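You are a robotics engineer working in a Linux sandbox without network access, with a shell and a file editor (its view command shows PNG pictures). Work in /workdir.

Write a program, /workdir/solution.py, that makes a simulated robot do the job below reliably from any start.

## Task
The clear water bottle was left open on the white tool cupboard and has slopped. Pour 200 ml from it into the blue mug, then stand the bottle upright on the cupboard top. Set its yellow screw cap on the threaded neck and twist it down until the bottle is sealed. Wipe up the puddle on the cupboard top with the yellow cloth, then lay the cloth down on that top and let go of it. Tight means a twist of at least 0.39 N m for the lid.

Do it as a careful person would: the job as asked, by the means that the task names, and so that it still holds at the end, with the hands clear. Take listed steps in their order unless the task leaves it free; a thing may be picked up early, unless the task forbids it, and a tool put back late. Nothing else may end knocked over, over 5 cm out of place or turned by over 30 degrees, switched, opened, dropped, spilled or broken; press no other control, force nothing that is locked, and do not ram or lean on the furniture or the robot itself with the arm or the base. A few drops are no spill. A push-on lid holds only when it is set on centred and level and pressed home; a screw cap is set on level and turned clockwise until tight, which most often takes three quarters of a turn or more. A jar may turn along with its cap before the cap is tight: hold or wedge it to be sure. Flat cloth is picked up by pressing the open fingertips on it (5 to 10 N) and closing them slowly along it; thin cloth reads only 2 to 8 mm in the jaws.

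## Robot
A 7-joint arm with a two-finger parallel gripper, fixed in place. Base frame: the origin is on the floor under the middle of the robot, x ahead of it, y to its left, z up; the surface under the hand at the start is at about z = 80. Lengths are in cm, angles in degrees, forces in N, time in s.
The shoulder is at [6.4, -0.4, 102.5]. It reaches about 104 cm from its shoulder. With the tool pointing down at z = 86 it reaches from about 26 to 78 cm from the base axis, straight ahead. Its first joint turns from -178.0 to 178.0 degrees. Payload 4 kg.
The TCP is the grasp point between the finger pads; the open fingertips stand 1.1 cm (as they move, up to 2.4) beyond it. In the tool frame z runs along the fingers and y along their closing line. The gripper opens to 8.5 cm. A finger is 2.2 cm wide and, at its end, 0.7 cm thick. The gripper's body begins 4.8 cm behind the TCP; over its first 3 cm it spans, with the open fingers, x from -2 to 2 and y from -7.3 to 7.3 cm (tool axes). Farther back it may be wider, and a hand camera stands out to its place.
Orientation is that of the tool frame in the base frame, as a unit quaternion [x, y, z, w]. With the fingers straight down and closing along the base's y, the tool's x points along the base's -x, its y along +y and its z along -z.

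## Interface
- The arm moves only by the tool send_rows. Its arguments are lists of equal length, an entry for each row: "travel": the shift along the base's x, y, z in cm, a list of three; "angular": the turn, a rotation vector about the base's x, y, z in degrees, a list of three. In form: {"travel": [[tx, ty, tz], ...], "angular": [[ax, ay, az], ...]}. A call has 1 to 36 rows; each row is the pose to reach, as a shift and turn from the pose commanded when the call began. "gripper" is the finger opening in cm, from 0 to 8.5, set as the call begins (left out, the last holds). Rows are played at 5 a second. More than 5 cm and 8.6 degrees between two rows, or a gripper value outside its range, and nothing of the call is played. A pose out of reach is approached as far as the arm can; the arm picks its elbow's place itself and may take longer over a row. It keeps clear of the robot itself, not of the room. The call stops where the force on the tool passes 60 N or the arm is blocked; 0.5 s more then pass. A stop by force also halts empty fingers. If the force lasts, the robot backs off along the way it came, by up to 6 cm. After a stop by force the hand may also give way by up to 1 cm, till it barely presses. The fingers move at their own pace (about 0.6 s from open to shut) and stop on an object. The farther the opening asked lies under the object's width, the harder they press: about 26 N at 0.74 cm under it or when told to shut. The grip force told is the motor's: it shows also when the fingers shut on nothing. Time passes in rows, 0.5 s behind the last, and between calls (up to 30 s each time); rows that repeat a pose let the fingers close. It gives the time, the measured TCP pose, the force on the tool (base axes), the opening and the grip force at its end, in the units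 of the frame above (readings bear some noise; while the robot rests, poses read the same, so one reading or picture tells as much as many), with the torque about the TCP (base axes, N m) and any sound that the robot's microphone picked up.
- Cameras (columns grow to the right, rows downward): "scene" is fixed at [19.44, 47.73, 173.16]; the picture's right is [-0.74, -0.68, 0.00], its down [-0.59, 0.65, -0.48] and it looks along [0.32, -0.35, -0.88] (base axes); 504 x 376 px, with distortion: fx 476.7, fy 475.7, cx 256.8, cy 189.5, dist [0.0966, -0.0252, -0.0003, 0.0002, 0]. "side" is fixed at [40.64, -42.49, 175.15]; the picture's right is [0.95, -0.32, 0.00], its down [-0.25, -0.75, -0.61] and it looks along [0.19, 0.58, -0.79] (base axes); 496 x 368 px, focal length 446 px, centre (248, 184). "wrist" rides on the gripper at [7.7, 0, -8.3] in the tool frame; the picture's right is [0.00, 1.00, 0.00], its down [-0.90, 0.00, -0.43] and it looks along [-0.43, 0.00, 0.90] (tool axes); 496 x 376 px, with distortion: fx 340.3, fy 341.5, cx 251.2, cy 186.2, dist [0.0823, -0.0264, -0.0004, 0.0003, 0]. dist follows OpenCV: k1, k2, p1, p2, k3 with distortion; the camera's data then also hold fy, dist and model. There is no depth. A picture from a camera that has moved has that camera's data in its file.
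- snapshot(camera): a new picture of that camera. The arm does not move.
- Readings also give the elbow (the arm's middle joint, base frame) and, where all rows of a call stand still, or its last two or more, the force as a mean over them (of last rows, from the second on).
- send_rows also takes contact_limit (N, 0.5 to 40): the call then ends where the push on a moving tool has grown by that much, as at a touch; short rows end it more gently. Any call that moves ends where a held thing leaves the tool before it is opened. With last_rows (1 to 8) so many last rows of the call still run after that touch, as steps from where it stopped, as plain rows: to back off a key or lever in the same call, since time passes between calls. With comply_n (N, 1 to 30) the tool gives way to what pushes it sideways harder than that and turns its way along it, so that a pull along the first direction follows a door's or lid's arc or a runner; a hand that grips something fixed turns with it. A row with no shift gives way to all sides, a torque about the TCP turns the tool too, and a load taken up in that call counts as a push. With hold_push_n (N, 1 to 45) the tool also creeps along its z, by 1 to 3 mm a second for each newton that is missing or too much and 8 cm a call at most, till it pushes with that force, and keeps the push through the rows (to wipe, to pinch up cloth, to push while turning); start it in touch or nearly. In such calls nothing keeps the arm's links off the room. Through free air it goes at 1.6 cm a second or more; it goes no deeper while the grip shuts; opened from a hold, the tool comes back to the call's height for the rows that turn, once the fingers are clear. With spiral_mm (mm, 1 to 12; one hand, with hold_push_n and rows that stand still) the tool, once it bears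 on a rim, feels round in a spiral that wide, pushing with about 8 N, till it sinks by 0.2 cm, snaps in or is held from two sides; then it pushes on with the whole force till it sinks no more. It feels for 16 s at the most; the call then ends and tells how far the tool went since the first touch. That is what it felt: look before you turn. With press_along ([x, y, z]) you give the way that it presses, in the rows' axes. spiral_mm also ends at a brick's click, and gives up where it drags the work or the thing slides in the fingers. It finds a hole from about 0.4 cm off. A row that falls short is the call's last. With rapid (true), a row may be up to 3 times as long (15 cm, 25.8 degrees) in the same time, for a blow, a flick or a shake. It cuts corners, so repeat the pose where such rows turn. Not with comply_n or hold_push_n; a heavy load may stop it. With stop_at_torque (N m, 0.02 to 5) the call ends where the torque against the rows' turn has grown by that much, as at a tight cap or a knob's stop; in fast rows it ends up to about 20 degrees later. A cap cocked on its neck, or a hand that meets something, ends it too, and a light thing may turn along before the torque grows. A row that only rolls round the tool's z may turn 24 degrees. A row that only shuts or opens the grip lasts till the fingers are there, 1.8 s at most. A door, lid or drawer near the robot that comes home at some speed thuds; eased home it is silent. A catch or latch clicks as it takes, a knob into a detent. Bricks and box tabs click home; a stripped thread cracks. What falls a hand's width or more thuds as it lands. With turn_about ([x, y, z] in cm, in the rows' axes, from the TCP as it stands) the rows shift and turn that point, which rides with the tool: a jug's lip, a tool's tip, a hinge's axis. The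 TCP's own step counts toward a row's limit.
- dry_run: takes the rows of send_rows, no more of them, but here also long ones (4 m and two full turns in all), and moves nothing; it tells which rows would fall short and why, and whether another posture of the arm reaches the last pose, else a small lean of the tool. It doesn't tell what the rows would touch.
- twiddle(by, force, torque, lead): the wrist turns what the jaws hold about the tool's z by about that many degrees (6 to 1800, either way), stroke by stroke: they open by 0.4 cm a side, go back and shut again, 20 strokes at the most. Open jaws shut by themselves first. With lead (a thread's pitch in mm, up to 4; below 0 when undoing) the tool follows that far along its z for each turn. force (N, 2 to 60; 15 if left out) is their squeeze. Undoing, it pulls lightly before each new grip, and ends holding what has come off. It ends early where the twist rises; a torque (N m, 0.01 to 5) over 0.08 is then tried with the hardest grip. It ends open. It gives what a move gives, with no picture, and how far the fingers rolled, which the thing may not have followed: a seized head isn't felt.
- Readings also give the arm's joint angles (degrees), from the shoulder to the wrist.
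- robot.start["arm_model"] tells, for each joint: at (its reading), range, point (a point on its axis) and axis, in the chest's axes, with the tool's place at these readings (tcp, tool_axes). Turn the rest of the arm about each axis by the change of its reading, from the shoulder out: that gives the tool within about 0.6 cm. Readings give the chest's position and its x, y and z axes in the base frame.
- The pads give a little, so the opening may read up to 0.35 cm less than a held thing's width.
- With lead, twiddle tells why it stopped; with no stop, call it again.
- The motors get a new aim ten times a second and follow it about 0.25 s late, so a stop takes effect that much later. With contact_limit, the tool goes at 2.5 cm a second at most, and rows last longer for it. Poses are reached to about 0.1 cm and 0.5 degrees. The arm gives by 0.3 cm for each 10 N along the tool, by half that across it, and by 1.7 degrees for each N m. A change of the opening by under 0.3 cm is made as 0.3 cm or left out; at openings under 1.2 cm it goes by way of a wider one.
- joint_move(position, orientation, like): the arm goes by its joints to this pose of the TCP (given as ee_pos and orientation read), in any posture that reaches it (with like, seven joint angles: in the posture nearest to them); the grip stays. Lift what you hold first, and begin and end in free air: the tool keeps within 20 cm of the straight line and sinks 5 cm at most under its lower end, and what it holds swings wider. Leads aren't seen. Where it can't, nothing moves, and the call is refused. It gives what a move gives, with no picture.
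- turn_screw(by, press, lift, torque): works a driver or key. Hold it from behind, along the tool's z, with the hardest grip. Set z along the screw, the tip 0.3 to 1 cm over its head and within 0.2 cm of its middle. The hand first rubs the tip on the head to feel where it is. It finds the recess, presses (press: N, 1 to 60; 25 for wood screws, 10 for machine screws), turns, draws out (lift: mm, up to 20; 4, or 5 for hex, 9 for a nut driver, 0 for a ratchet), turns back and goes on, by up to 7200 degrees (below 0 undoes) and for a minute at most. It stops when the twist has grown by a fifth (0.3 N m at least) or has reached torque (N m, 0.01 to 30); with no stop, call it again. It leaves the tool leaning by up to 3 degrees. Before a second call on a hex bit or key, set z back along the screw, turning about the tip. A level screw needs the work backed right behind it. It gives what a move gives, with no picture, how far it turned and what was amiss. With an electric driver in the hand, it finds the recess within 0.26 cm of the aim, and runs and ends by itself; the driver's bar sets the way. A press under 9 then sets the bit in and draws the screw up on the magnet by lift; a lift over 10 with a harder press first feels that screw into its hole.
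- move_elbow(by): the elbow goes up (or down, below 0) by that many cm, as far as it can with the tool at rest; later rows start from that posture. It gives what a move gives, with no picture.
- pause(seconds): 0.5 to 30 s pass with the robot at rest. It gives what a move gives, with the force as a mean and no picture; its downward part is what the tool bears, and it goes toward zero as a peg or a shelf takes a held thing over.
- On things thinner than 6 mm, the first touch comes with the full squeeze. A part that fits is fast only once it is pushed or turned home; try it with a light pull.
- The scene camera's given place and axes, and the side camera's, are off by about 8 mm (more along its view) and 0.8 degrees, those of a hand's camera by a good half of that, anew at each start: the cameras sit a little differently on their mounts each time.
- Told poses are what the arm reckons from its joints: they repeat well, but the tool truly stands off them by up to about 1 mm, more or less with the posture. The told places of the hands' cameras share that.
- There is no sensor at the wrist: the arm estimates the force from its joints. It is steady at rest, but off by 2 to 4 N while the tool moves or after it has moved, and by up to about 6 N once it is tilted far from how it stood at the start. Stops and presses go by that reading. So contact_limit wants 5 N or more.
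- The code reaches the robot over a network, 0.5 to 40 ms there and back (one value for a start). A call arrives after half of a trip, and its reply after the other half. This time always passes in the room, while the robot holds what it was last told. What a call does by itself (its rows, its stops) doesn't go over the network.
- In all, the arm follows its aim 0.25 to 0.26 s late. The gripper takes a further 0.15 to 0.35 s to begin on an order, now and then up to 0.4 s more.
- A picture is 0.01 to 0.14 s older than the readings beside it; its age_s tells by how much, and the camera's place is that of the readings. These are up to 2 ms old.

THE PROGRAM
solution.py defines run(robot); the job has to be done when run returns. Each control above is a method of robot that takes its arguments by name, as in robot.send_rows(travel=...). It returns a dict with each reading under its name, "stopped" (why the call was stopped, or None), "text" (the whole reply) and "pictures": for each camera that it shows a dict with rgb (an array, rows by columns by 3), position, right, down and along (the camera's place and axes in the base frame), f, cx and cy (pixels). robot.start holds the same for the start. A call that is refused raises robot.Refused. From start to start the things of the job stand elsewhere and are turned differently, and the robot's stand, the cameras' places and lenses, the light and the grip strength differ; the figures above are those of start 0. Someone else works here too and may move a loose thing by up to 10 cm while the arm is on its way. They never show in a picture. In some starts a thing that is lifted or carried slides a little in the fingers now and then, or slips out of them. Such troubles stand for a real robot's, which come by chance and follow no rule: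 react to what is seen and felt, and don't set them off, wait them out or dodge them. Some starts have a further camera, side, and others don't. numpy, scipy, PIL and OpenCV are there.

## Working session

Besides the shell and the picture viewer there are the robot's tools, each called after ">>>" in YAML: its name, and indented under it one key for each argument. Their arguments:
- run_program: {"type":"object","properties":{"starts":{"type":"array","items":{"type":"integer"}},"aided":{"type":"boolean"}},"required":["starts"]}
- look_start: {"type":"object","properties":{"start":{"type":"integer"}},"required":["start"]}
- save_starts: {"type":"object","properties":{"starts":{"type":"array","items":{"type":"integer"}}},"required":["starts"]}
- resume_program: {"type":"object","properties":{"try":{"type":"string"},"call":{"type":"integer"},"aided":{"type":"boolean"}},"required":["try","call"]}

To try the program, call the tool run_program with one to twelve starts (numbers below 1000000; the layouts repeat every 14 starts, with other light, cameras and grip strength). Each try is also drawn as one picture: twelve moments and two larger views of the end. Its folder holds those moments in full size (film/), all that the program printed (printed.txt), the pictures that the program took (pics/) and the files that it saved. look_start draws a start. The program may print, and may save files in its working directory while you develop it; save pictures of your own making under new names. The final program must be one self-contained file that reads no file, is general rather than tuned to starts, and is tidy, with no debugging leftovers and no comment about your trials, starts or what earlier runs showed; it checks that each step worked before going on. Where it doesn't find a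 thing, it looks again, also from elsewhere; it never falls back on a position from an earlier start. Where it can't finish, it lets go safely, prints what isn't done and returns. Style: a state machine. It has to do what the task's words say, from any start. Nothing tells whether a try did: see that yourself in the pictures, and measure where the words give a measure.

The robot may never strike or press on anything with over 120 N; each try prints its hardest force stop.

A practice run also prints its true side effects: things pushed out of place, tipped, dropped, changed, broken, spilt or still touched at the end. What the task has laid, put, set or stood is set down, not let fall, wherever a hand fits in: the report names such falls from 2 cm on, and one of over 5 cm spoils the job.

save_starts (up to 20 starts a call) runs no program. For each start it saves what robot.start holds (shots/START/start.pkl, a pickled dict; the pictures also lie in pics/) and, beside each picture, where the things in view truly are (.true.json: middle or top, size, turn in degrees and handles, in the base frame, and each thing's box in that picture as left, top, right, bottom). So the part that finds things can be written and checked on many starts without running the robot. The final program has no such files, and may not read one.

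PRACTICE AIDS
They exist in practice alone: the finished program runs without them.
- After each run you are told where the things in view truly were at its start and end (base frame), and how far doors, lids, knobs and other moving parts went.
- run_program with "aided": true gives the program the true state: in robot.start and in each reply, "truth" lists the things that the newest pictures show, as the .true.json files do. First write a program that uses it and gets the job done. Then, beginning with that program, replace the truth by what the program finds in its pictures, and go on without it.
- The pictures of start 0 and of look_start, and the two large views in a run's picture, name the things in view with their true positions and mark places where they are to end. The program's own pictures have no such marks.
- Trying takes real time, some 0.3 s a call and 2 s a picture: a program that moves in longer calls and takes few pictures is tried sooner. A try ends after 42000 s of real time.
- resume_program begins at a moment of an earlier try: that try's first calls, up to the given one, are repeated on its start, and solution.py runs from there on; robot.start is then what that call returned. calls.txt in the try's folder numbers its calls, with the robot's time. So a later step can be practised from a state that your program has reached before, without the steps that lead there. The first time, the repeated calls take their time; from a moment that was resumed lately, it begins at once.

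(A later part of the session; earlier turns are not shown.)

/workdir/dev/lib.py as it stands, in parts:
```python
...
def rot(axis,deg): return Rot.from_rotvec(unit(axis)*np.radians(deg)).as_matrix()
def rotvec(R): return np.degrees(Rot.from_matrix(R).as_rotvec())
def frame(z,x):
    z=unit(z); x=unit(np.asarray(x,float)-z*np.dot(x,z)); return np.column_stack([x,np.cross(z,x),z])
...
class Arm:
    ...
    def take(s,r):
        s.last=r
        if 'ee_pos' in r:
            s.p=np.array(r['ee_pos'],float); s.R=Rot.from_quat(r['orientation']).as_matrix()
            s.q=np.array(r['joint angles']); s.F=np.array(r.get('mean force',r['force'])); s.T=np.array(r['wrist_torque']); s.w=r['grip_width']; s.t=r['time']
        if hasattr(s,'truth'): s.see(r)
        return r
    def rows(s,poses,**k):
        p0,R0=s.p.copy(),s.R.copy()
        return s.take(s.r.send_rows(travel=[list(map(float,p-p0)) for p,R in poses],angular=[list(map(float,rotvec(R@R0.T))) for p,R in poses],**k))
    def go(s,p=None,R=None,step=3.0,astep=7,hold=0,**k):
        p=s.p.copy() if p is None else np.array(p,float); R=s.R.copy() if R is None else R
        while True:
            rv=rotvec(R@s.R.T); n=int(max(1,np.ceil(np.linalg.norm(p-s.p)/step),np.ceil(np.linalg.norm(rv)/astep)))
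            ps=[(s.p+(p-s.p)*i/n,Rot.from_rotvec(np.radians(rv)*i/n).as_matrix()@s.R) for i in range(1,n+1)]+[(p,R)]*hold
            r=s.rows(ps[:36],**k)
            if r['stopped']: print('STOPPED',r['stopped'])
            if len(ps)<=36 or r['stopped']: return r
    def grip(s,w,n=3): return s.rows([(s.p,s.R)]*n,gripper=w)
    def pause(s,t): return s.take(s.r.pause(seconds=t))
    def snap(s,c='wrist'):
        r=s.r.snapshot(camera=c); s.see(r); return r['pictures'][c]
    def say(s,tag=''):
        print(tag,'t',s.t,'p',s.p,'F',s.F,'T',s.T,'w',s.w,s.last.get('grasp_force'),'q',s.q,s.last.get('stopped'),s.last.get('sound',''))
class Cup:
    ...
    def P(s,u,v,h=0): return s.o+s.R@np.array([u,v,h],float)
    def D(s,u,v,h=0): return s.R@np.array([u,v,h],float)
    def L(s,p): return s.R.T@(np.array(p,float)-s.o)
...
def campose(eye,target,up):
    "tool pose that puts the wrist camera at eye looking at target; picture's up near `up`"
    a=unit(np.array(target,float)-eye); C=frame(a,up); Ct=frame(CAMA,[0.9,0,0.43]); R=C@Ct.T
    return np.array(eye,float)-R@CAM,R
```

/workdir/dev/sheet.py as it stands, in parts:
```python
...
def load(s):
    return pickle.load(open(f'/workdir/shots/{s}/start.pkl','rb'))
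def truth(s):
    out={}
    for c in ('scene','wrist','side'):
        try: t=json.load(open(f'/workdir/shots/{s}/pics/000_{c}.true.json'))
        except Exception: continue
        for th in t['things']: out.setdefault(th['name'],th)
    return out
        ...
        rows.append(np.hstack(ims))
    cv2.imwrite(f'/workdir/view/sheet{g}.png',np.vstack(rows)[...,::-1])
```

>>> run_program:
  starts: [0]
  aided: true

```text
start 0: the program ran to its end; ended at 120 s after 55 calls; force stops 0; side effects: none; picture: runs/003_start0/film.png
truly, at the start (base frame, cm): water bottle middle [65.1, 31.9, 90.6], turned 70.0 degrees; mug middle [52.3, 46.0, 84.7], turned -53.0 degrees; tool cupboard top top [64.8, 11.0, 80.0], turned -45.0 degrees; microfibre cloth middle [42.5, 23.0, 80.3], its own corners [[58.9, 22.7, 80.5], [43.4, 38.9, 80.3], [27.0, 23.4, 80.4], [42.4, 7.2, 80.3]], 100% lying open
truly, at the end (base frame, cm): water bottle middle [65.1, 31.9, 90.6], turned 70.0 degrees; mug middle [52.3, 46.0, 84.7], turned -53.0 degrees; tool cupboard top top [64.8, 11.0, 80.0], turned -45.0 degrees; microfibre cloth middle [42.5, 23.0, 80.3], its own corners [[58.9, 22.7, 80.5], [43.4, 38.9, 80.3], [27.0, 23.4, 80.4], [42.4, 7.2, 80.3]], 100% lying open; top left parts cabinet drawer middle [72.5, 18.2, 103.4], slid to 0.0 (shut 0.0, open 12.5); lid middle [58.7, 10.6, 80.6], turned 135.0 degrees; middle left parts cabinet drawer middle [72.5, 18.2, 93.7], slid to 0.0 (shut 0.0, open 12.5); nut middle [71.7, 15.6, 91.3], turned -110.0 degrees; top second parts cabinet drawer middle [79.4, 11.3, 103.4], slid to 0.0 (shut 0.0, open 12.5)
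truly, parts that move: top left parts cabinet drawer slides from 0 (shut) to 125 (open) mm: 0 at the start, 0 to 0 on the way, 0 at the end; middle left parts cabinet drawer slides from 0 (shut) to 125 (open) mm: 0 at the start, 0 to 0 on the way, 0 at the end; top second parts cabinet drawer slides from 0 (shut) to 125 (open) mm: 0 at the start, 0 to 0 on the way, 0 at the end; middle second parts cabinet drawer slides from 0 (shut) to 125 (open) mm: 0 at the start, 0 to 0 on the way, 0 at the end; bottom left parts cabinet drawer slides from 0 (shut) to 125 (open) mm: 0 at the start, 0 to 0 on the way, 0 at the end; top third parts cabinet drawer slides from 0 (shut) to 125 (open) mm: 0 at the start, 0 to 0 on the way, 0 at the end; middle third parts cabinet drawer slides from 0 (shut) to 125 (open) mm: 0 at the start, 0 to 0 on the way, 0 at the end; bottom second parts cabinet drawer slides from 0 (shut) to 125 (open) mm: 0 at the start, 0 to 0 on the way, 0 at the end
 48.99  16.36 113.71] F [-0.7  2.9 -2.1] T [-0.38 -0.16 -0.05] w 8.52 0.0 q [-14.3  46.9 -97.9  63.3  52.3 113.3 164.8] None 
look t 15.2 p [ 62.4   29.23 110.35] F [ 0.8  2.1 -1. ] T [-0.24  0.   -0.11] w 8.52 0.1 q [  6.4  55.5 -88.2  39.4  66.5 103.1 174.9] None 
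look t 17.4 p [ 49.66  41.54 101.98] F [ 0.7  0.  -1.5] T [-0.03  0.17  0.01] w 8.52 0.0 q [ 18.9  60.7 -85.6  48.5  61.  102.3 154.3] None 
rep t 26.1 p [ 36.64  17.99 115.07] F [ 1.04  2.24 -1.19] T [-0.31  0.21 -0.21] w 8.52 0.1 q [ -23.2   43.9 -113.4   80.4   40.6  108.9  146.7] None 
rep t 31.6 p [ 36.58  18.11 115.12] F [ 0.62  1.63 -2.76] T [-0.12  0.11 -0.08] w 8.52 0.1 q [ -22.9   44.1 -113.6   80.3   40.8  109.2  146.3] None 
rep t 38.3 p [ 36.62  18.15 114.98] F [ 1.4   0.56 -0.39] T [-0.02  0.31 -0.14] w 8.52 0.0 q [ -23.    43.9 -113.2   80.5   40.5  108.7  146.6] None 
rep t 44.4 p [ 36.61  18.17 115.01] F [ 2.39 -0.03 -2.47] T [ 0.    0.35 -0.08] w 8.52 0.0 q [ -22.9   44.1 -113.4   80.5   40.7  109.   146.4] None 
rep t 49.9 p [ 36.59  18.08 115.03] F [ 1.27  0.21 -0.94] T [ 0.09  0.1  -0.12] w 8.52 0.1 q [ -24.7   41.6 -110.6   80.5   38.2  106.8  149.5] None 
rep t 55.3 p [ 36.63  18.07 115.07] F [ 0.56  0.89 -1.  ] T [-0.18  0.14 -0.11] w 8.52 0.1 q [ -24.8   41.4 -110.3   80.4   38.1  106.6  149.9] None 
down t 59.4 p [ 36.62  18.05 115.03] F [-1.02  1.18 -0.98] T [-0.13 -0.03  0.17] w 8.52 0.1 q [ -24.6   41.8 -110.8   80.5   38.5  106.9  149.3] None 
down t 63.6 p [ 36.6   17.97 115.06] F [ 1.79  1.46 -1.39] T [-0.15  0.31 -0.06] w 8.52 0.2 q [ -24.8   41.7 -110.8   80.5   38.3  106.9  149.5] None 
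down t 67.6 p [ 36.66  18.11 115.04] F [0.48 1.29 0.27] T [-0.16  0.07 -0.03] w 8.52 0.0 q [ -24.6   41.6 -110.5   80.4   38.3  106.8  149.6] None 
rest t 78.1 p [ 36.66  18.11 115.04] F [0.53 1.28 0.28] T [-0.15  0.08 -0.03] w 8.52 0.0 q [ -24.6   41.6 -110.5   80.4   38.3  106.8  149.6] None 
rest t 88.7 p [ 36.66  18.11 115.04] F [0.58 1.26 0.34] T [-0.14  0.09 -0.02] w 8.52 0.0 q [ -24.6   41.6 -110.5   80.4   38.3  106.8  149.6] None 
rest t 99.2 p [ 36.66  18.11 115.04] F [0.6  1.2  0.35] T [-0.12  0.07 -0.02] w 8.52 0.0 q [ -24.6   41.6 -110.5   80.4   38.3  106.8  149.6] None 
rest t 109.8 p [ 36.66  18.11 115.04] F [0.59 1.17 0.35] T [-0.14  0.08 -0.03] w 8.52 0.0 q [ -24.6   41.6 -110.5   80.4   38.3  106.8  149.6] None 
rest t 120.3 p [ 36.66  18.11 115.04] F [0.6  1.15 0.41] T [-0.12  0.11 -0.02] w 8.52 0.1 q [ -24.6   41.6 -110.5   80.4   38.3  106.8  149.6] None
```

```bash
cd /workdir; cat > dev/mont.py <<'E'
import sys, cv2, numpy as np, glob
# mont.py out scale cols files...
out,sc,cols=sys.argv[1],float(sys.argv[2]),int(sys.argv[3]); fs=sys.argv[4:]
ims=[]
for f in fs:
    im=cv2.imread(f); c=np.zeros((376,504,3),np.uint8); c[:min(376,im.shape[0]),:min(504,im.shape[1])]=im[:376,:504]
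    c=cv2.resize(c,None,fx=sc,fy=sc,interpolation=cv2.INTER_CUBIC if sc>1 else cv2.INTER_AREA)
    p=f.split('/'); cv2.putText(c,(p[-3][:12]+' ' if len(p)>2 else '')+p[-1][:-4],(4,14),0,0.45,(0,0,255),1); ims.append(c)
while len(ims)%cols: ims.append(np.zeros_like(ims[0]))
cv2.imwrite('/workdir/view/'+out+'.png',np.vstack([np.hstack(ims[i:i+cols]) for i in range(0,len(ims),cols)]))
E
ls runs/003_start0/pics/*.png; head -8 runs/003_start0/printed.txt; python3 dev/mont.py a 1.5 2 $(ls runs/003_start0/pics/*_wrist.png | tail -n +2 | head -6);  python3 dev/mont.py b 1.5 2 $(ls runs/003_start0/pics/*.png | tail -3)
```

```text
runs/003_start0/pics/000_scene.png
runs/003_start0/pics/000_side.png
runs/003_start0/pics/000_wrist.png
runs/003_start0/pics/002_wrist.png
runs/003_start0/pics/004_wrist.png
runs/003_start0/pics/007_wrist.png
runs/003_start0/pics/009_wrist.png
runs/003_start0/pics/012_wrist.png
runs/003_start0/pics/014_wrist.png
runs/003_start0/pics/016_wrist.png
runs/003_start0/pics/019_scene.png
runs/003_start0/pics/020_side.png
look t 2.8 p [ 43.95  21.16 116.49] F [ 0.3  1.8 -2.8] T [-0.39  0.1  -0.05] w 8.52 0.1 q [ -3.   28.1 -62.   61.1  25.3 105.1 175.2] None 
look t 4.5 p [ 48.88   6.52 116.41] F [ 0.3  0.1 -2.5] T [-0.11  0.17 -0.01] w 8.52 0.0 q [ -26.8   44.1 -100.3   62.9   51.4  117.5  175.6] None 
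look t 7.1 p [57.85  9.78 89.13] F [0.4 0.4 0.3] T [-0.11 -0.02  0.01] w 8.52 0.1 q [-26.3  67.6 -88.4  84.6  68.6  87.6 166.8] None 
look t 9.8 p [59.14 -3.14 97.03] F [ 0.4  0.7 -0.9] T [-0.18  0.11 -0.02] w 8.52 0.0 q [ -33.3   76.2 -115.3   80.5   86.8  115.5  175.3] None 
look t 13.1 p [ 48.99  16.36 113.71] F [-0.7  2.9 -2.1] T [-0.38 -0.16 -0.05] w 8.52 0.0 q [-14.3  46.9 -97.9  63.3  52.3 113.3 164.8] None 
look t 15.2 p [ 62.4   29.23 110.35] F [ 0.8  2.1 -1. ] T [-0.24  0.   -0.11] w 8.52 0.1 q [  6.4  55.5 -88.2  39.4  66.5 103.1 174.9] None 
look t 17.4 p [ 49.66  41.54 101.98] F [ 0.7  0.  -1.5] T [-0.03  0.17  0.01] w 8.52 0.0 q [ 18.9  60.7 -85.6  48.5  61.  102.3 154.3] None 
rep t 26.1 p [ 36.64  17.99 115.07] F [ 1.04  2.24 -1.19] T [-0.31  0.21 -0.21] w 8.52 0.1 q [ -23.2   43.9 -113.4   80.4   40.6  108.9  146.7] None 
```

View /workdir/view/a.png

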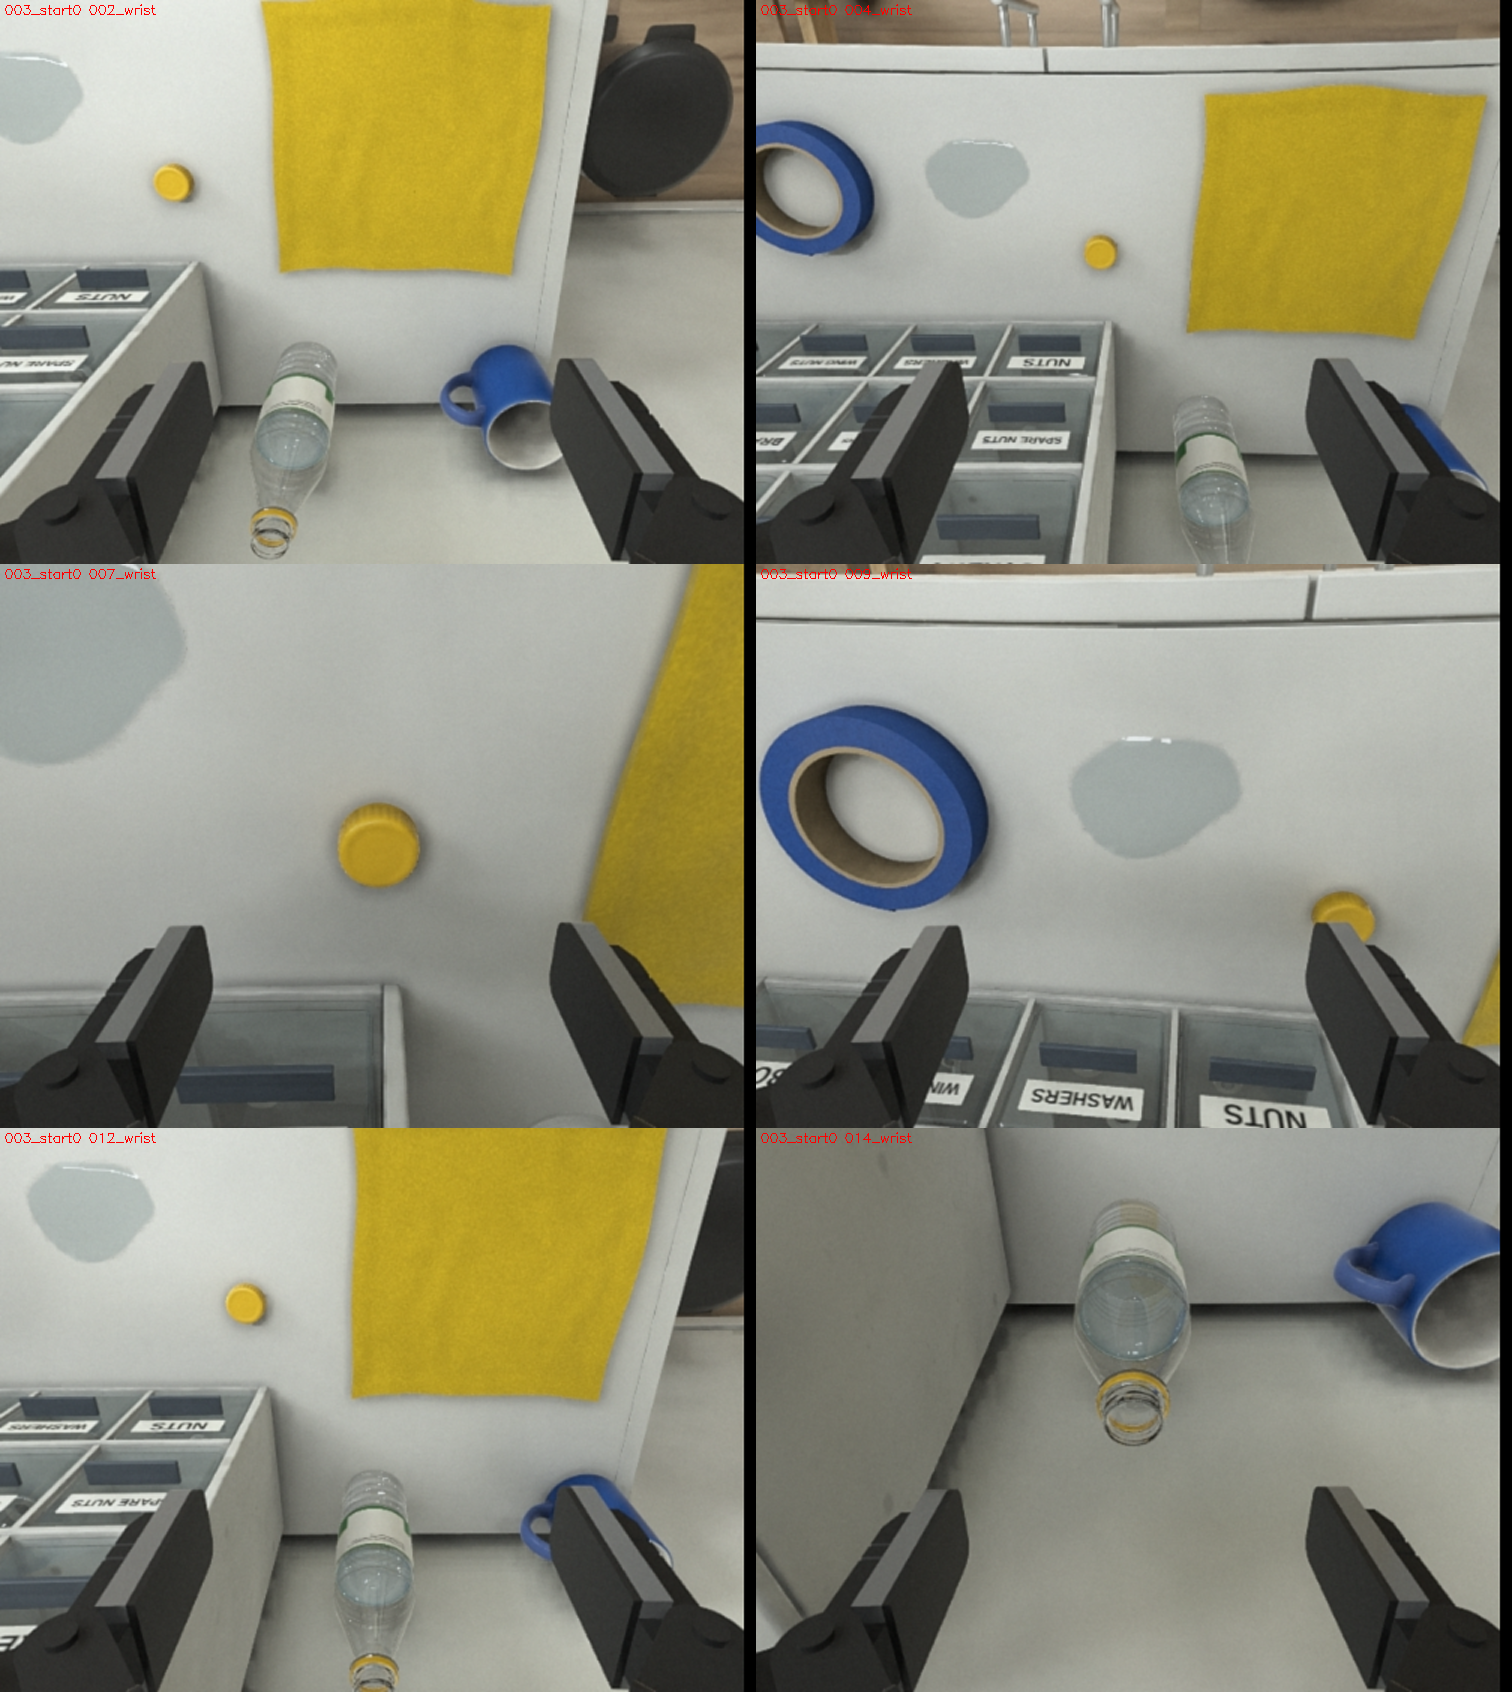

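View /workdir/view/b.png

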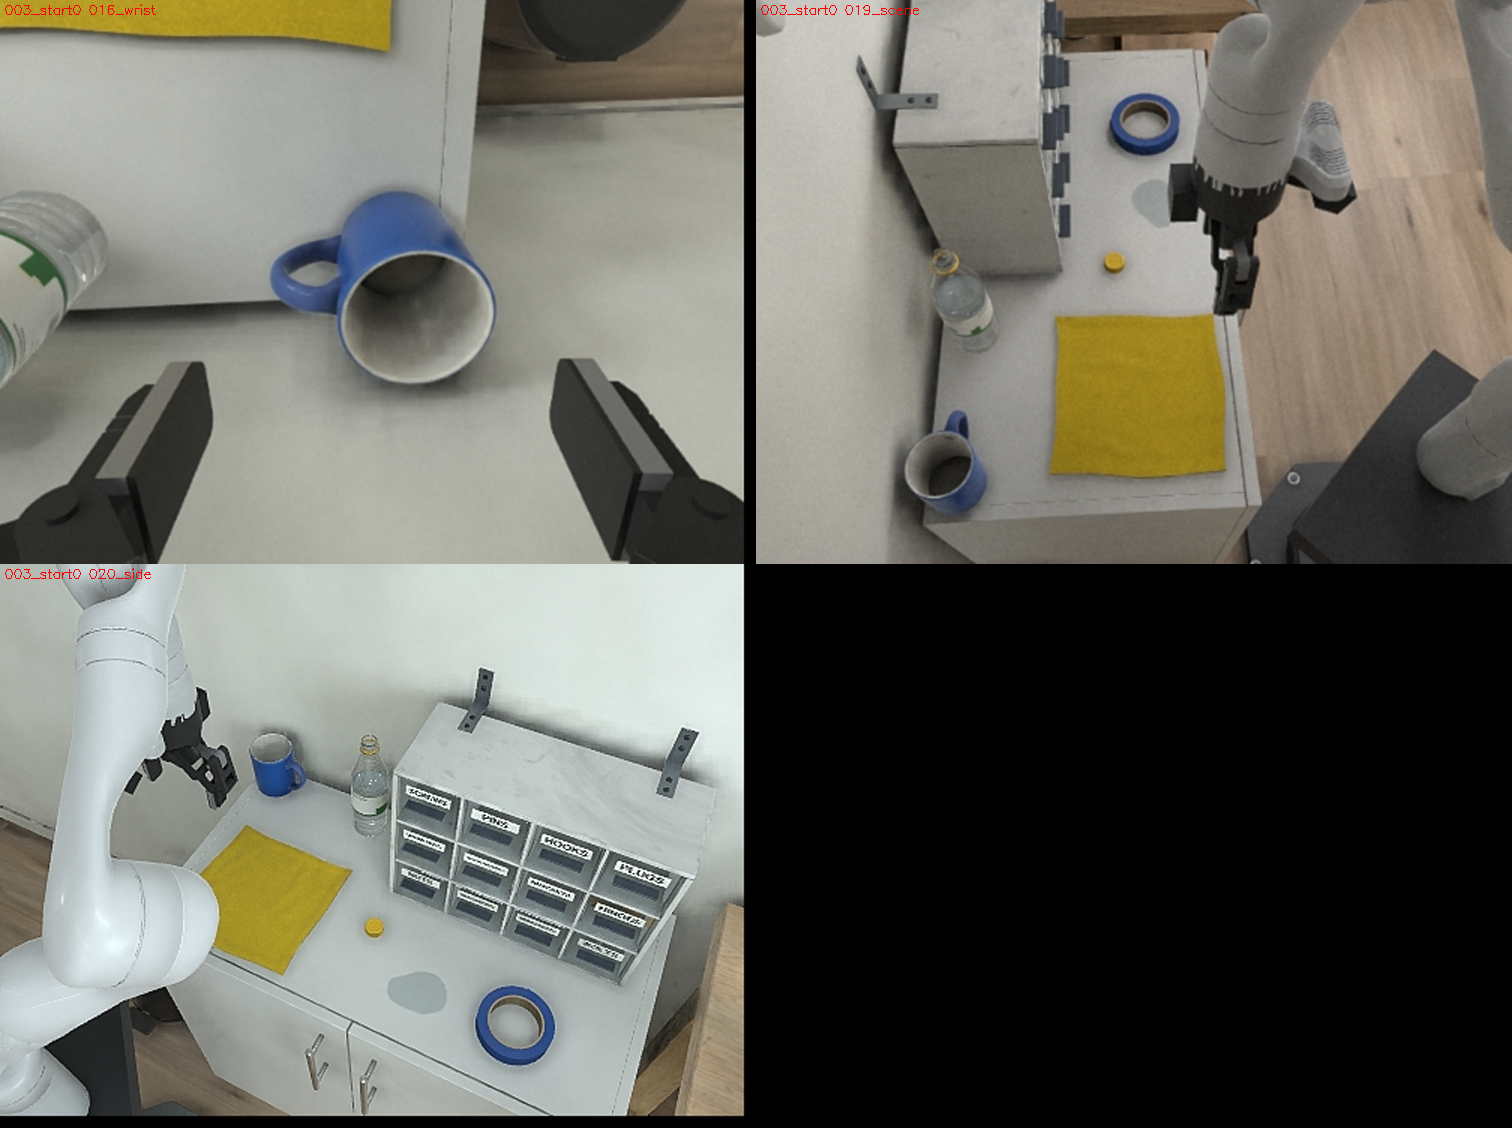

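```bash
cd /workdir; cat >> dev/lib.py <<'E'

class Kin:
    def __init__(s,start):
        m=start['arm_model']; C=np.array(start['chest position']); A=np.array(start['chest axes']).T
        s.q0=np.array(m['at']); s.lim=np.array(m['range'])
        s.pt=np.array(m['point'])@A.T+C; s.ax=np.array(m['axis'])@A.T; s.ax/=np.linalg.norm(s.ax,axis=1)[:,None]
        s.tcp=A@np.array(m['tcp'])+C; s.T=A@np.array(m['tool_axes']).T
    def fk(s,q):
        R=np.eye(3); t=np.zeros(3); pts=[]; axs=[]
        for i in range(7):
            p=R@s.pt[i]+t; a=R@s.ax[i]; pts.append(p); axs.append(a)
            Q=Rot.from_rotvec(a*np.radians(q[i]-s.q0[i])).as_matrix()
            R=Q@R; t=Q@(t-p)+p
        return R@s.tcp+t,R@s.T,np.array(pts),np.array(axs)
    def ik(s,p,R,q,pref=None,it=60):
        q=np.array(q,float)
        for k in range(it):
            p1,R1,pts,axs=s.fk(q)
            e=np.r_[p-p1,20*np.radians(rotvec(R@R1.T))]
            J=np.vstack([np.cross(axs,p1-pts).T,20*axs.T])
            Ji=J.T@np.linalg.inv(J@J.T+4*np.eye(6))
            d=Ji@e
            if pref is not None and k<it-15:
                n=np.linalg.svd(J)[2][-1]; d=d+n*n[2]*np.radians(pref-q[2])*0.5
            d=np.degrees(d); d*=min(1,15/max(1e-9,np.abs(d).max()))
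            q=np.clip(q+d,s.lim[:,0]+2,s.lim[:,1]-2)
            if np.abs(d).max()<0.02: break
        p1,R1,_,_=s.fk(q)
        return q,np.linalg.norm(p-p1)+np.linalg.norm(rotvec(R@R1.T))/3
def jmove(a,p,R,like=None):
    k={} if like is None else dict(like=[float(x) for x in like])
    return a.take(a.r.joint_move(position=[float(x) for x in p],orientation=[float(x) for x in Rot.from_matrix(R).as_quat()],**k))
def side(c,phi,pitch=0):
    d=c.D(np.sin(np.radians(phi)),np.cos(np.radians(phi)))
    return frame(d*np.cos(np.radians(pitch))-Z*np.sin(np.radians(pitch)),Z*np.cos(np.radians(pitch))+d*np.sin(np.radians(pitch)))
E
cat > dev/k1.py <<'E'
from lib import *; from sheet import load,truth
for s in range(14):
    d=load(s); t=truth(s); k=Kin(d); c=Cup(t['tool cupboard top']); b=np.array(t['water bottle']['centre']); m=np.array(t['mug']['centre'])
    print(s,'chk',np.linalg.norm(k.fk(d['joint angles'])[0]-d['ee_pos']).round(2))
    for phi in (0,30,60):
        q,e=k.ik(b,side(c,phi),[30,40,0,100,0,-50,0],0); print('   grasp',phi,q.round(),round(e,2))
    for phi in (0,30):
        R=side(c,phi); R=rot(R[:,2],-85)@R; p=m.copy(); p[2]=93; p=p-12*R[:,0]
        q,e=k.ik(p,R,[30,40,0,100,0,-50,0],0); print('   pour',phi,q.round(),round(e,2),c.L(p),c.L(k.fk(q)[2][5]))
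E
cd dev; python3 k1.py
```

```text
0 chk 0.05
   grasp 0 [ 15.  62.   0. 115.  30. -88.  -1.] 0.0
   grasp 30 [ 39.  62.  -0. 117. -24. -89.   0.] 0.0
   grasp 60 [ 54.  65.   0.  94. -70. -83.  19.] 0.0
   pour 0 [ 25.  60.   0. 120.  20. -90.  85.] 0.0 [-21.63  15.91  11.95] [-21.61 -15.04  11.95]
   pour 30 [ 53.  61.   0. 126. -39. -95.  81.] 0.0 [-23.23   9.93  11.95] [-38.69 -16.88  11.95]
1 chk 0.07
   grasp 0 [ 15.  62.   0. 114.  30. -87.  -2.] 0.0
   grasp 30 [ 39.  62.  -0. 116. -24. -88.   1.] 0.0
   grasp 60 [ 53.  66.   0.  93. -70. -82.  20.] 0.0
   pour 0 [ 20.  60.   0. 122.  25. -92.  86.] 0.0 [-18.88  13.58  11.95] [-18.85 -17.37  11.95]
   pour 30 [  49.   61.    0.  131.  -34. -100.   78.] 0.0 [-20.48   7.6   11.95] [-35.93 -19.22  11.95]
2 chk 0.03
   grasp 0 [ -4.  73.   0.  67.  56. -65. -32.] 0.0
   grasp 30 [ 11.  67.   0.  86.   5. -63.  -2.] 0.0
   grasp 60 [ 26.  71.   0.  73. -47. -64.  26.] 0.0
   pour 0 [  4.  67.   0.  84.  45. -68.  64.] 0.0 [-18.31  12.59  11.95] [-18.3  -18.36  11.96]
   pour 30 [ 20.  61.   0. 107.  -5. -78.  86.] 0.0 [-19.91   6.61  11.95] [-35.37 -20.2   11.95]
3 chk 0.03
   grasp 0 [ 16.  63.   0. 124.  29. -95.   3.] 0.0
   grasp 30 [ 43.  63.  -0. 124. -28. -96.  -3.] 0.0
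   grasp 60 [ 58.  64.  -0. 100. -73. -85.  15.] 0.0
   pour 0 [ 30.  61.   0. 127.  16. -98.  87.] 0.0 [-20.29  12.73  11.95] [-20.26 -18.22  11.95]
   pour 30 [ 61.  61.   0. 130. -47. -98.  76.] 0.0 [-21.89   6.75  11.95] [-37.34 -20.07  11.96]
4 chk 0.06
   grasp 0 [  19.   63.    0.  128.   27. -100.    5.] 0.0
   grasp 30 [ 48.  63.  -0. 126. -33. -98.  -5.] 0.0
   grasp 60 [ 61.  64.  -0. 102. -77. -87.  14.] 0.0
   pour 0 [  19.   64.    0.  138.   28. -110.   95.] 0.0 [-22.34   9.97  11.95] [-22.32 -20.98  11.94]
   pour 30 [  59.   67.   -0.  143.  -49. -112.   62.] 1.21 [-23.94   3.99  11.95] [-39.58 -22.14  11.53]
5 chk 0.03
   grasp 0 [ 20.  63.   0. 125.  25. -97.   3.] 0.0
   grasp 30 [ 48.  63.  -0. 123. -33. -94.  -3.] 0.0
   grasp 60 [ 61.  65.  -0.  98. -76. -86.  17.] 0.0
   pour 0 [ 26.  60.   0. 121.  19. -92.  85.] 0.0 [-22.55  15.41  11.95] [-22.53 -15.54  11.95]
   pour 30 [ 55.  61.   0. 127. -40. -96.  80.] 0.0 [-24.15   9.44  11.95] [-39.61 -17.38  11.95]
6 chk 0.03
   grasp 0 [ -1.  63.   0. 124.  46. -94.   4.] 0.0
   grasp 30 [  27.   64.    0.  132.  -13. -105.   -3.] 0.0
   grasp 60 [ 48.  62.  -0. 114. -63. -88.   3.] 0.0
   pour 0 [  1.  60.   0. 125.  44. -94.  88.] 0.0 [-15.2   10.89  11.95] [-15.18 -20.06  11.95]
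   pour 30 [  32.   66.    4.  143.  -17. -115.   73.] 1.34 [-16.8    4.91  11.95] [-32.27 -21.9   11.97]
7 chk 0.05
   grasp 0 [ 17.  62.   0. 118.  28. -90.  -0.] 0.0
   grasp 30 [ 42.  62.  -0. 118. -27. -90.  -0.] 0.0
   grasp 60 [ 56.  65.  -0.  94. -72. -83.  19.] 0.0
   pour 0 [ 26.  61.   0. 129.  19. -99.  88.] 0.0 [-18.52  11.38  11.95] [-18.51 -19.57  11.95]
   pour 30 [  59.   62.    0.  133.  -45. -101.   74.] 0.0 [-20.12   5.41  11.95] [-35.59 -21.4   11.95]
8 chk 0.05
   grasp 0 [ 34.  71.  -0.  75.  61. -72. -30.] 0.0
   grasp 30 [ 48.  65.  -0.  96.  13. -71.  -4.] 0.0
   grasp 60 [ 66.  67.  -0.  88. -39. -70.  15.] 0.0
   pour 0 [ 42.  63.   0.  98.  50. -78.  71.] 0.0 [-21.55  14.    11.95] [-21.52 -16.95  11.96]
   pour 30 [ 58.  60.   0. 122.   2. -93.  85.] 0.0 [-23.15   8.02  11.95] [-38.6  -18.79  11.96]
9 chk 0.08
   grasp 0 [  2.  63.   0. 111.  44. -85.  -5.] 0.0
   grasp 30 [ 24.  62.   0. 120.  -9. -92.  -0.] 0.0
   grasp 60 [ 43.  64.   0. 102. -59. -83.  12.] 0.0
   pour 0 [  8.  60.   0. 120.  37. -90.  85.] 0.0 [-16.9   10.61  11.95] [-16.89 -20.34  11.96]
   pour 30 [  35.   63.    0.  136.  -21. -107.   79.] 0.0 [-18.5    4.63  11.95] [-33.96 -22.18  11.96]
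10 chk 0.06
   grasp 0 [  5.  63.   0. 123.  40. -94.   4.] 0.0
   grasp 30 [  33.   63.   -0.  129.  -18. -102.   -4.] 0.0
   grasp 60 [ 51.  63.  -0. 109. -67. -87.   8.] 0.0
   pour 0 [ 18.  61.   0. 129.  27. -98.  89.] 0.0 [-19.65  14.92  11.95] [-19.63 -16.03  11.95]
   pour 30 [  51.   63.    0.  137.  -38. -106.   73.] 0.0 [-21.25   8.94  11.95] [-36.71 -17.87  11.95]
11 chk 0.02
   grasp 0 [ 14.  63.   0. 127.  32. -99.   5.] 0.0
   grasp 30 [  43.   63.   -0.  128.  -28. -100.   -5.] 0.0
   grasp 60 [ 58.  63.  -0. 105. -74. -87.  11.] 0.0
   pour 0 [  21.   63.    0.  135.   25. -106.   92.] 0.0 [-22.41  12.02  11.95] [-22.4  -18.93  11.95]
   pour 30 [  59.   65.    0.  141.  -47. -109.   66.] 0.0 [-24.01   6.04  11.95] [-39.48 -20.76  11.96]
12 chk 0.01
   grasp 0 [ 17.  63.   0. 111.  28. -85.  -3.] 0.0
   grasp 30 [ 39.  62.  -0. 112. -25. -85.   2.] 0.0
   grasp 60 [ 53.  67.   0.  88. -70. -81.  23.] 0.0
   pour 0 [ 30.  60.   0. 120.  15. -90.  85.] 0.0 [-24.11  11.74  11.95] [-24.1  -19.21  11.96]
   pour 30 [ 57.  60.   0. 124. -43. -93.  82.] 0.0 [-25.71   5.76  11.95] [-41.18 -21.05  11.96]
13 chk 0.02
   grasp 0 [ 17.  62.   0. 118.  28. -90.   0.] 0.0
   grasp 30 [ 42.  62.  -0. 119. -27. -91.  -0.] 0.0
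   grasp 60 [ 56.  65.  -0.  95. -72. -84.  19.] 0.0
   pour 0 [ 22.  60.   0. 126.  23. -96.  87.] 0.0 [-21.14  12.16  11.95] [-21.12 -18.79  11.95]
   pour 30 [  54.   62.    0.  133.  -39. -102.   76.] 0.0 [-22.74   6.19  11.95] [-38.2  -20.63  11.95]
```

```bash
cd /workdir; cat > dev/exp1.py <<'E'
from lib import *
def run(robot):
    a=Arm(robot); c=Cup(a.truth['tool cupboard top']); k=Kin(robot.start)
    B=np.array(a.truth['water bottle']['centre']); M=np.array(a.truth['mug']['centre'])
    b=c.L(B); m=c.L(M)
    p,R=campose(c.P(-22,-8,48),c.P(-20,2,0),c.D(0,1,0))
    q,e=k.ik(p,R,[30,20,0,90,0,50,0],0); print(q,e)
    jmove(a,p,R,q); a.say('j'); a.snap()
    def look(eye,tg,up=(0,0,1)):
        p,R=campose(c.P(*eye),c.P(*tg),c.D(*up)); a.go(p,R); a.say('look'); a.snap()
    look((m[0],m[1]-7,32),(m[0],m[1],5),(0,1,0))
    look((b[0]-4,b[1]-18,32),(b[0],b[1],15))
    look((b[0]-5,b[1]-22,20),(b[0],b[1],11))
    look((b[0]-3,b[1]-15,24),(b[0],b[1],18))
    R=side(c,15,0); p=B.copy(); p[2]=90
    a.go(p-10*R[:,2],R); a.say('pre'); a.snap()
    a.go(p,step=1.5); a.say('at'); a.snap()
    a.grip(5.6,5); a.say('grip'); a.snap()
    a.go(p+3*Z,step=1); a.say('lift'); a.snap()
    a.go(c.P(-20,5,14)); a.pause(2); a.say('out'); a.snap();a.snap('side')
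    for i in range(8):
        a.go(None,rot(a.R[:,2],-2)@a.R,astep=1); a.pause(2); a.say('roll')
    for i in range(3):
        a.go(None,rot(a.R[:,2],-6)@a.R,astep=1); a.pause(2); a.say('roll6')
    for i in range(4):
        a.rows([(a.p,rot(a.R[:,2],-0.5)@a.R)]); a.pause(2); a.say('roll.5')
    a.snap();a.snap('side')
E
```

```text
(no output)
```

>>> run_program:
  starts: [0]
  aided: true

```text
start 0: the program ran to its end; ended at 82 s after 54 calls; force stops 0; side effects: water bottle is still touched; picture: runs/004_start0/film.png
truly, at the start (base frame, cm): water bottle middle [65.1, 31.9, 90.6], turned 70.0 degrees; mug middle [52.3, 46.0, 84.7], turned -53.0 degrees; tool cupboard top top [64.8, 11.0, 80.0], turned -45.0 degrees; microfibre cloth middle [42.5, 23.0, 80.3], its own corners [[58.9, 22.7, 80.5], [43.4, 38.9, 80.3], [27.0, 23.4, 80.4], [42.4, 7.2, 80.3]], 100% lying open
truly, at the end (base frame, cm): water bottle middle [54.0, 29.1, 94.5], turned 64.0 degrees; mug middle [52.3, 46.0, 84.7], turned -53.0 degrees; tool cupboard top top [64.8, 11.0, 80.0], turned -45.0 degrees; microfibre cloth middle [42.5, 23.0, 80.3], its own corners [[58.9, 22.7, 80.5], [43.4, 38.9, 80.3], [27.0, 23.4, 80.4], [42.4, 7.2, 80.3]], 100% lying open; middle left parts cabinet drawer middle [72.5, 18.2, 93.7], slid to 0.0 (shut 0.0, open 12.5); lid middle [58.7, 10.6, 80.6], turned 135.0 degrees; top left parts cabinet drawer middle [72.5, 18.2, 103.4], slid to 0.0 (shut 0.0, open 12.5); bottom left parts cabinet drawer middle [72.5, 18.2, 84.0], slid to 0.0 (shut 0.0, open 12.5); middle second parts cabinet drawer middle [79.4, 11.3, 93.7], slid to 0.0 (shut 0.0, open 12.5); top second parts cabinet drawer middle [79.4, 11.3,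 103.4], slid to 0.0 (shut 0.0, open 12.5); bottom second parts cabinet drawer middle [79.4, 11.3, 84.0], slid to 0.0 (shut 0.0, open 12.5); middle third parts cabinet drawer middle [86.2, 4.4, 93.7], slid to 0.0 (shut 0.0, open 12.5); angle bracket middle [86.3, 4.5, 93.9], turned -135.0 degrees; top third parts cabinet drawer middle [86.2, 4.4, 103.4], slid to 0.0 (shut 0.0, open 12.5); bottom third parts cabinet drawer middle [86.2, 4.4, 84.0], slid to 0.0 (shut 0.0, open 12.5)
truly, parts that move: top left parts cabinet drawer slides from 0 (shut) to 125 (open) mm: 0 at the start, 0 to 0 on the way, 0 at the end; middle left parts cabinet drawer slides from 0 (shut) to 125 (open) mm: 0 at the start, 0 to 0 on the way, 0 at the end; top second parts cabinet drawer slides from 0 (shut) to 125 (open) mm: 0 at the start, 0 to 0 on the way, 0 at the end; middle second parts cabinet drawer slides from 0 (shut) to 125 (open) mm: 0 at the start, 0 to 0 on the way, 0 at the end; bottom left parts cabinet drawer slides from 0 (shut) to 125 (open) mm: 0 at the start, 0 to 0 on the way, 0 at the end; bottom second parts cabinet drawer slides from 0 (shut) to 125 (open) mm: 0 at the start, 0 to 0 on the way, 0 at the end; top third parts cabinet drawer slides from 0 (shut) to 125 (open) mm: 0 at the start, 0 to 0 on the way, 0 at the end; middle third parts cabinet drawer slides from 0 (shut) to 125 (open) mm: 0 at the start, 0 to 0 on the way, 0 at the end
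[ 1.08  0.59 -0.97] T [ 0.17 -0.2   0.19] w 5.88 8.1 q [-19.2 104.6 -75.4 117.6  21.8 -71.3  83.9] None 
lift t 22.9 p [65.13 31.95 92.99] F [ 2.4  1.1 -6.2] T [ 0.43 -0.36  0.06] w 5.88 8.3 q [-18.7 101.4 -78.1 119.2  17.3 -72.3  85.2] None 
out t 26.8 p [54.19 28.66 93.93] F [ 1.89  2.89 -3.96] T [ 0.17 -0.02  0.02] w 5.88 7.9 q [-17.2 104.8 -74.8 139.4  21.2 -93.8  91.6] None 
roll t 30.3 p [54.19 28.65 93.97] F [ 2.7  -1.17 -6.77] T [ 0.34 -0.33  0.53] w 5.88 8.3 q [-17.  103.9 -74.4 139.5  20.7 -94.2  92.6] None 
roll t 33.8 p [54.17 28.69 93.95] F [ 2.37 -0.04 -5.47] T [ 0.29 -0.21  0.3 ] w 5.88 8.3 q [-16.7 103.2 -73.5 139.4  21.  -94.7  93.7] None 
roll t 37.5 p [54.2  28.66 93.98] F [ 2.18  0.18 -3.33] T [0.16 0.05 0.26] w 5.88 7.7 q [-16.5 102.2 -73.  139.5  20.6 -95.   94.7] None 
roll t 41.2 p [54.21 28.65 93.96] F [-0.58  2.35 -3.68] T [ 0.17 -0.02 -0.15] w 5.88 8.3 q [-16.3 101.4 -72.5 139.5  20.3 -95.4  95.6] None 
roll t 44.8 p [54.21 28.65 93.98] F [ 1.11 -0.19 -4.71] T [ 0.24 -0.14  0.29] w 5.88 8.1 q [-16.2 100.9 -71.4 139.4  21.  -95.7  96.6] None 
roll t 48.3 p [54.22 28.65 93.95] F [ 2.01  0.33 -4.75] T [ 0.28 -0.03  0.31] w 5.88 9.1 q [-16.  100.1 -70.8 139.4  20.8 -96.   97.5] None 
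roll t 51.8 p [54.24 28.68 93.95] F [ 2.36  2.02 -5.36] T [ 0.34 -0.09  0.12] w 5.88 8.0 q [-16.  100.2 -70.9 139.3  20.9 -95.9  99.6] None 
roll t 55.3 p [54.17 28.67 93.94] F [ 3.5   0.62 -3.2 ] T [0.14 0.13 0.36] w 5.88 7.9 q [-15.8  99.5 -70.1 139.4  21.  -96.2 100.5] None 
roll6 t 59.7 p [54.15 28.66 94.02] F [ 2.29  2.04 -3.7 ] T [0.28 0.1  0.1 ] w 5.88 8.8 q [-14.9  97.  -68.5 139.6  19.8 -97.5 103.5] None 
roll6 t 64.2 p [54.21 28.68 93.93] F [ 2.48  1.46 -4.37] T [ 0.27 -0.09  0.1 ] w 5.88 8.1 q [-14.3  94.7 -66.1 139.5  20.  -98.2 106.3] None 
roll6 t 68.7 p [54.19 28.69 93.93] F [ 3.67  1.48 -4.63] T [ 0.35 -0.15  0.12] w 5.88 8.3 q [-13.5  93.  -64.6 139.5  19.5 -99.  109.8] None 
roll.5 t 72.0 p [54.2  28.68 93.97] F [ 3.08  1.45 -4.95] T [ 0.38 -0.15  0.08] w 5.88 8.4 q [-13.4  92.8 -64.3 139.5  19.6 -99.1 110.2] None 
roll.5 t 75.2 p [54.2  28.66 93.95] F [ 2.07  0.55 -4.59] T [ 0.39 -0.12  0.11] w 5.88 8.6 q [-13.4  92.8 -64.1 139.5  19.8 -99.2 110.3] None 
roll.5 t 78.5 p [54.22 28.67 93.99] F [ 2.8   2.33 -5.71] T [ 0.46 -0.25 -0.04] w 5.88 8.2 q [-13.3  92.6 -64.  139.5  19.9 -99.3 110.5] None 
roll.5 t 81.8 p [54.16 28.71 93.96] F [ 0.82  1.28 -4.7 ] T [ 0.36 -0.13 -0.07] w 5.88 8.5 q [-13.   92.4 -63.9 139.5  19.5 -99.6 110.9] None
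```

```bash
cd /workdir; head -12 runs/004_start0/printed.txt; ls runs/004_start0/pics/*.png | wc -l; python3 dev/mont.py a 1.5 2 $(ls runs/004_start0/pics/*_wrist.png | tail -n +2 | head -6);  python3 dev/mont.py b 1 3 $(ls runs/004_start0/pics/*.png | tail -7)
```

```text
[ 17.2   -9.67   0.06 104.49 -18.79  51.99  35.88] 3.066627456143501e-07
j t 5.6 p [ 43.18  19.78 116.74] F [-0.3 -0.2 -3.6] T [ 0.23 -0.12 -0.01] w 8.52 0.1 q [ 19.2  -9.5   1.8 104.2 -18.3  52.3  35.4] None 
look t 8.0 p [ 46.94  40.73 100.67] F [ 2.4  2.9 -0.1] T [-0.15  0.2   0.05] w 8.52 0.0 q [ 41.2  17.2  -4.3 108.8   4.9  13.9  -4.1] None 
look t 10.0 p [ 54.28  24.96 102.23] F [ 2.7  0.2 -1.8] T [0.21 0.1  0.23] w 8.52 0.1 q [ 16.7  22.5  -5.8 140.8  10.9 -55.9  -1.2] None 
look t 15.2 p [53.48 24.55 92.84] F [ 2.2  2.8 -0.8] T [ 0.31 -0.19 -0.04] w 8.52 0.0 q [-29.1 108.7 -67.4 141.1  32.7 -83.5  90.8] None 
look t 16.4 p [59.71 28.39 97.02] F [ 1.1  0.5 -1.3] T [ 0.33 -0.21  0.06] w 8.52 0.0 q [-25.8 100.  -76.9 130.9  21.5 -73.1  85.6] None 
pre t 17.7 p [56.43 26.85 89.95] F [ 2.9  1.  -0.5] T [ 0.25 -0.04  0.33] w 8.52 0.1 q [-24.8 108.2 -69.1 134.8  27.7 -83.4  88.9] None 
at t 19.7 p [65.08 31.89 90.  ] F [ 0.4  0.4 -0.9] T [ 0.23 -0.13  0.2 ] w 8.52 0.0 q [-19.2 104.6 -75.4 117.6  21.8 -71.4  84. ] None 
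grip t 21.7 p [65.09 31.87 90.01] F [ 1.08  0.59 -0.97] T [ 0.17 -0.2   0.19] w 5.88 8.1 q [-19.2 104.6 -75.4 117.6  21.8 -71.3  83.9] None 
lift t 22.9 p [65.13 31.95 92.99] F [ 2.4  1.1 -6.2] T [ 0.43 -0.36  0.06] w 5.88 8.3 q [-18.7 101.4 -78.1 119.2  17.3 -72.3  85.2] None 
out t 26.8 p [54.19 28.66 93.93] F [ 1.89  2.89 -3.96] T [ 0.17 -0.02  0.02] w 5.88 7.9 q [-17.2 104.8 -74.8 139.4  21.2 -93.8  91.6] None 
roll t 30.3 p [54.19 28.65 93.97] F [ 2.7  -1.17 -6.77] T [ 0.34 -0.33  0.53] w 5.88 8.3 q [-17.  103.9 -74.4 139.5  20.7 -94.2  92.6] None 
16
```

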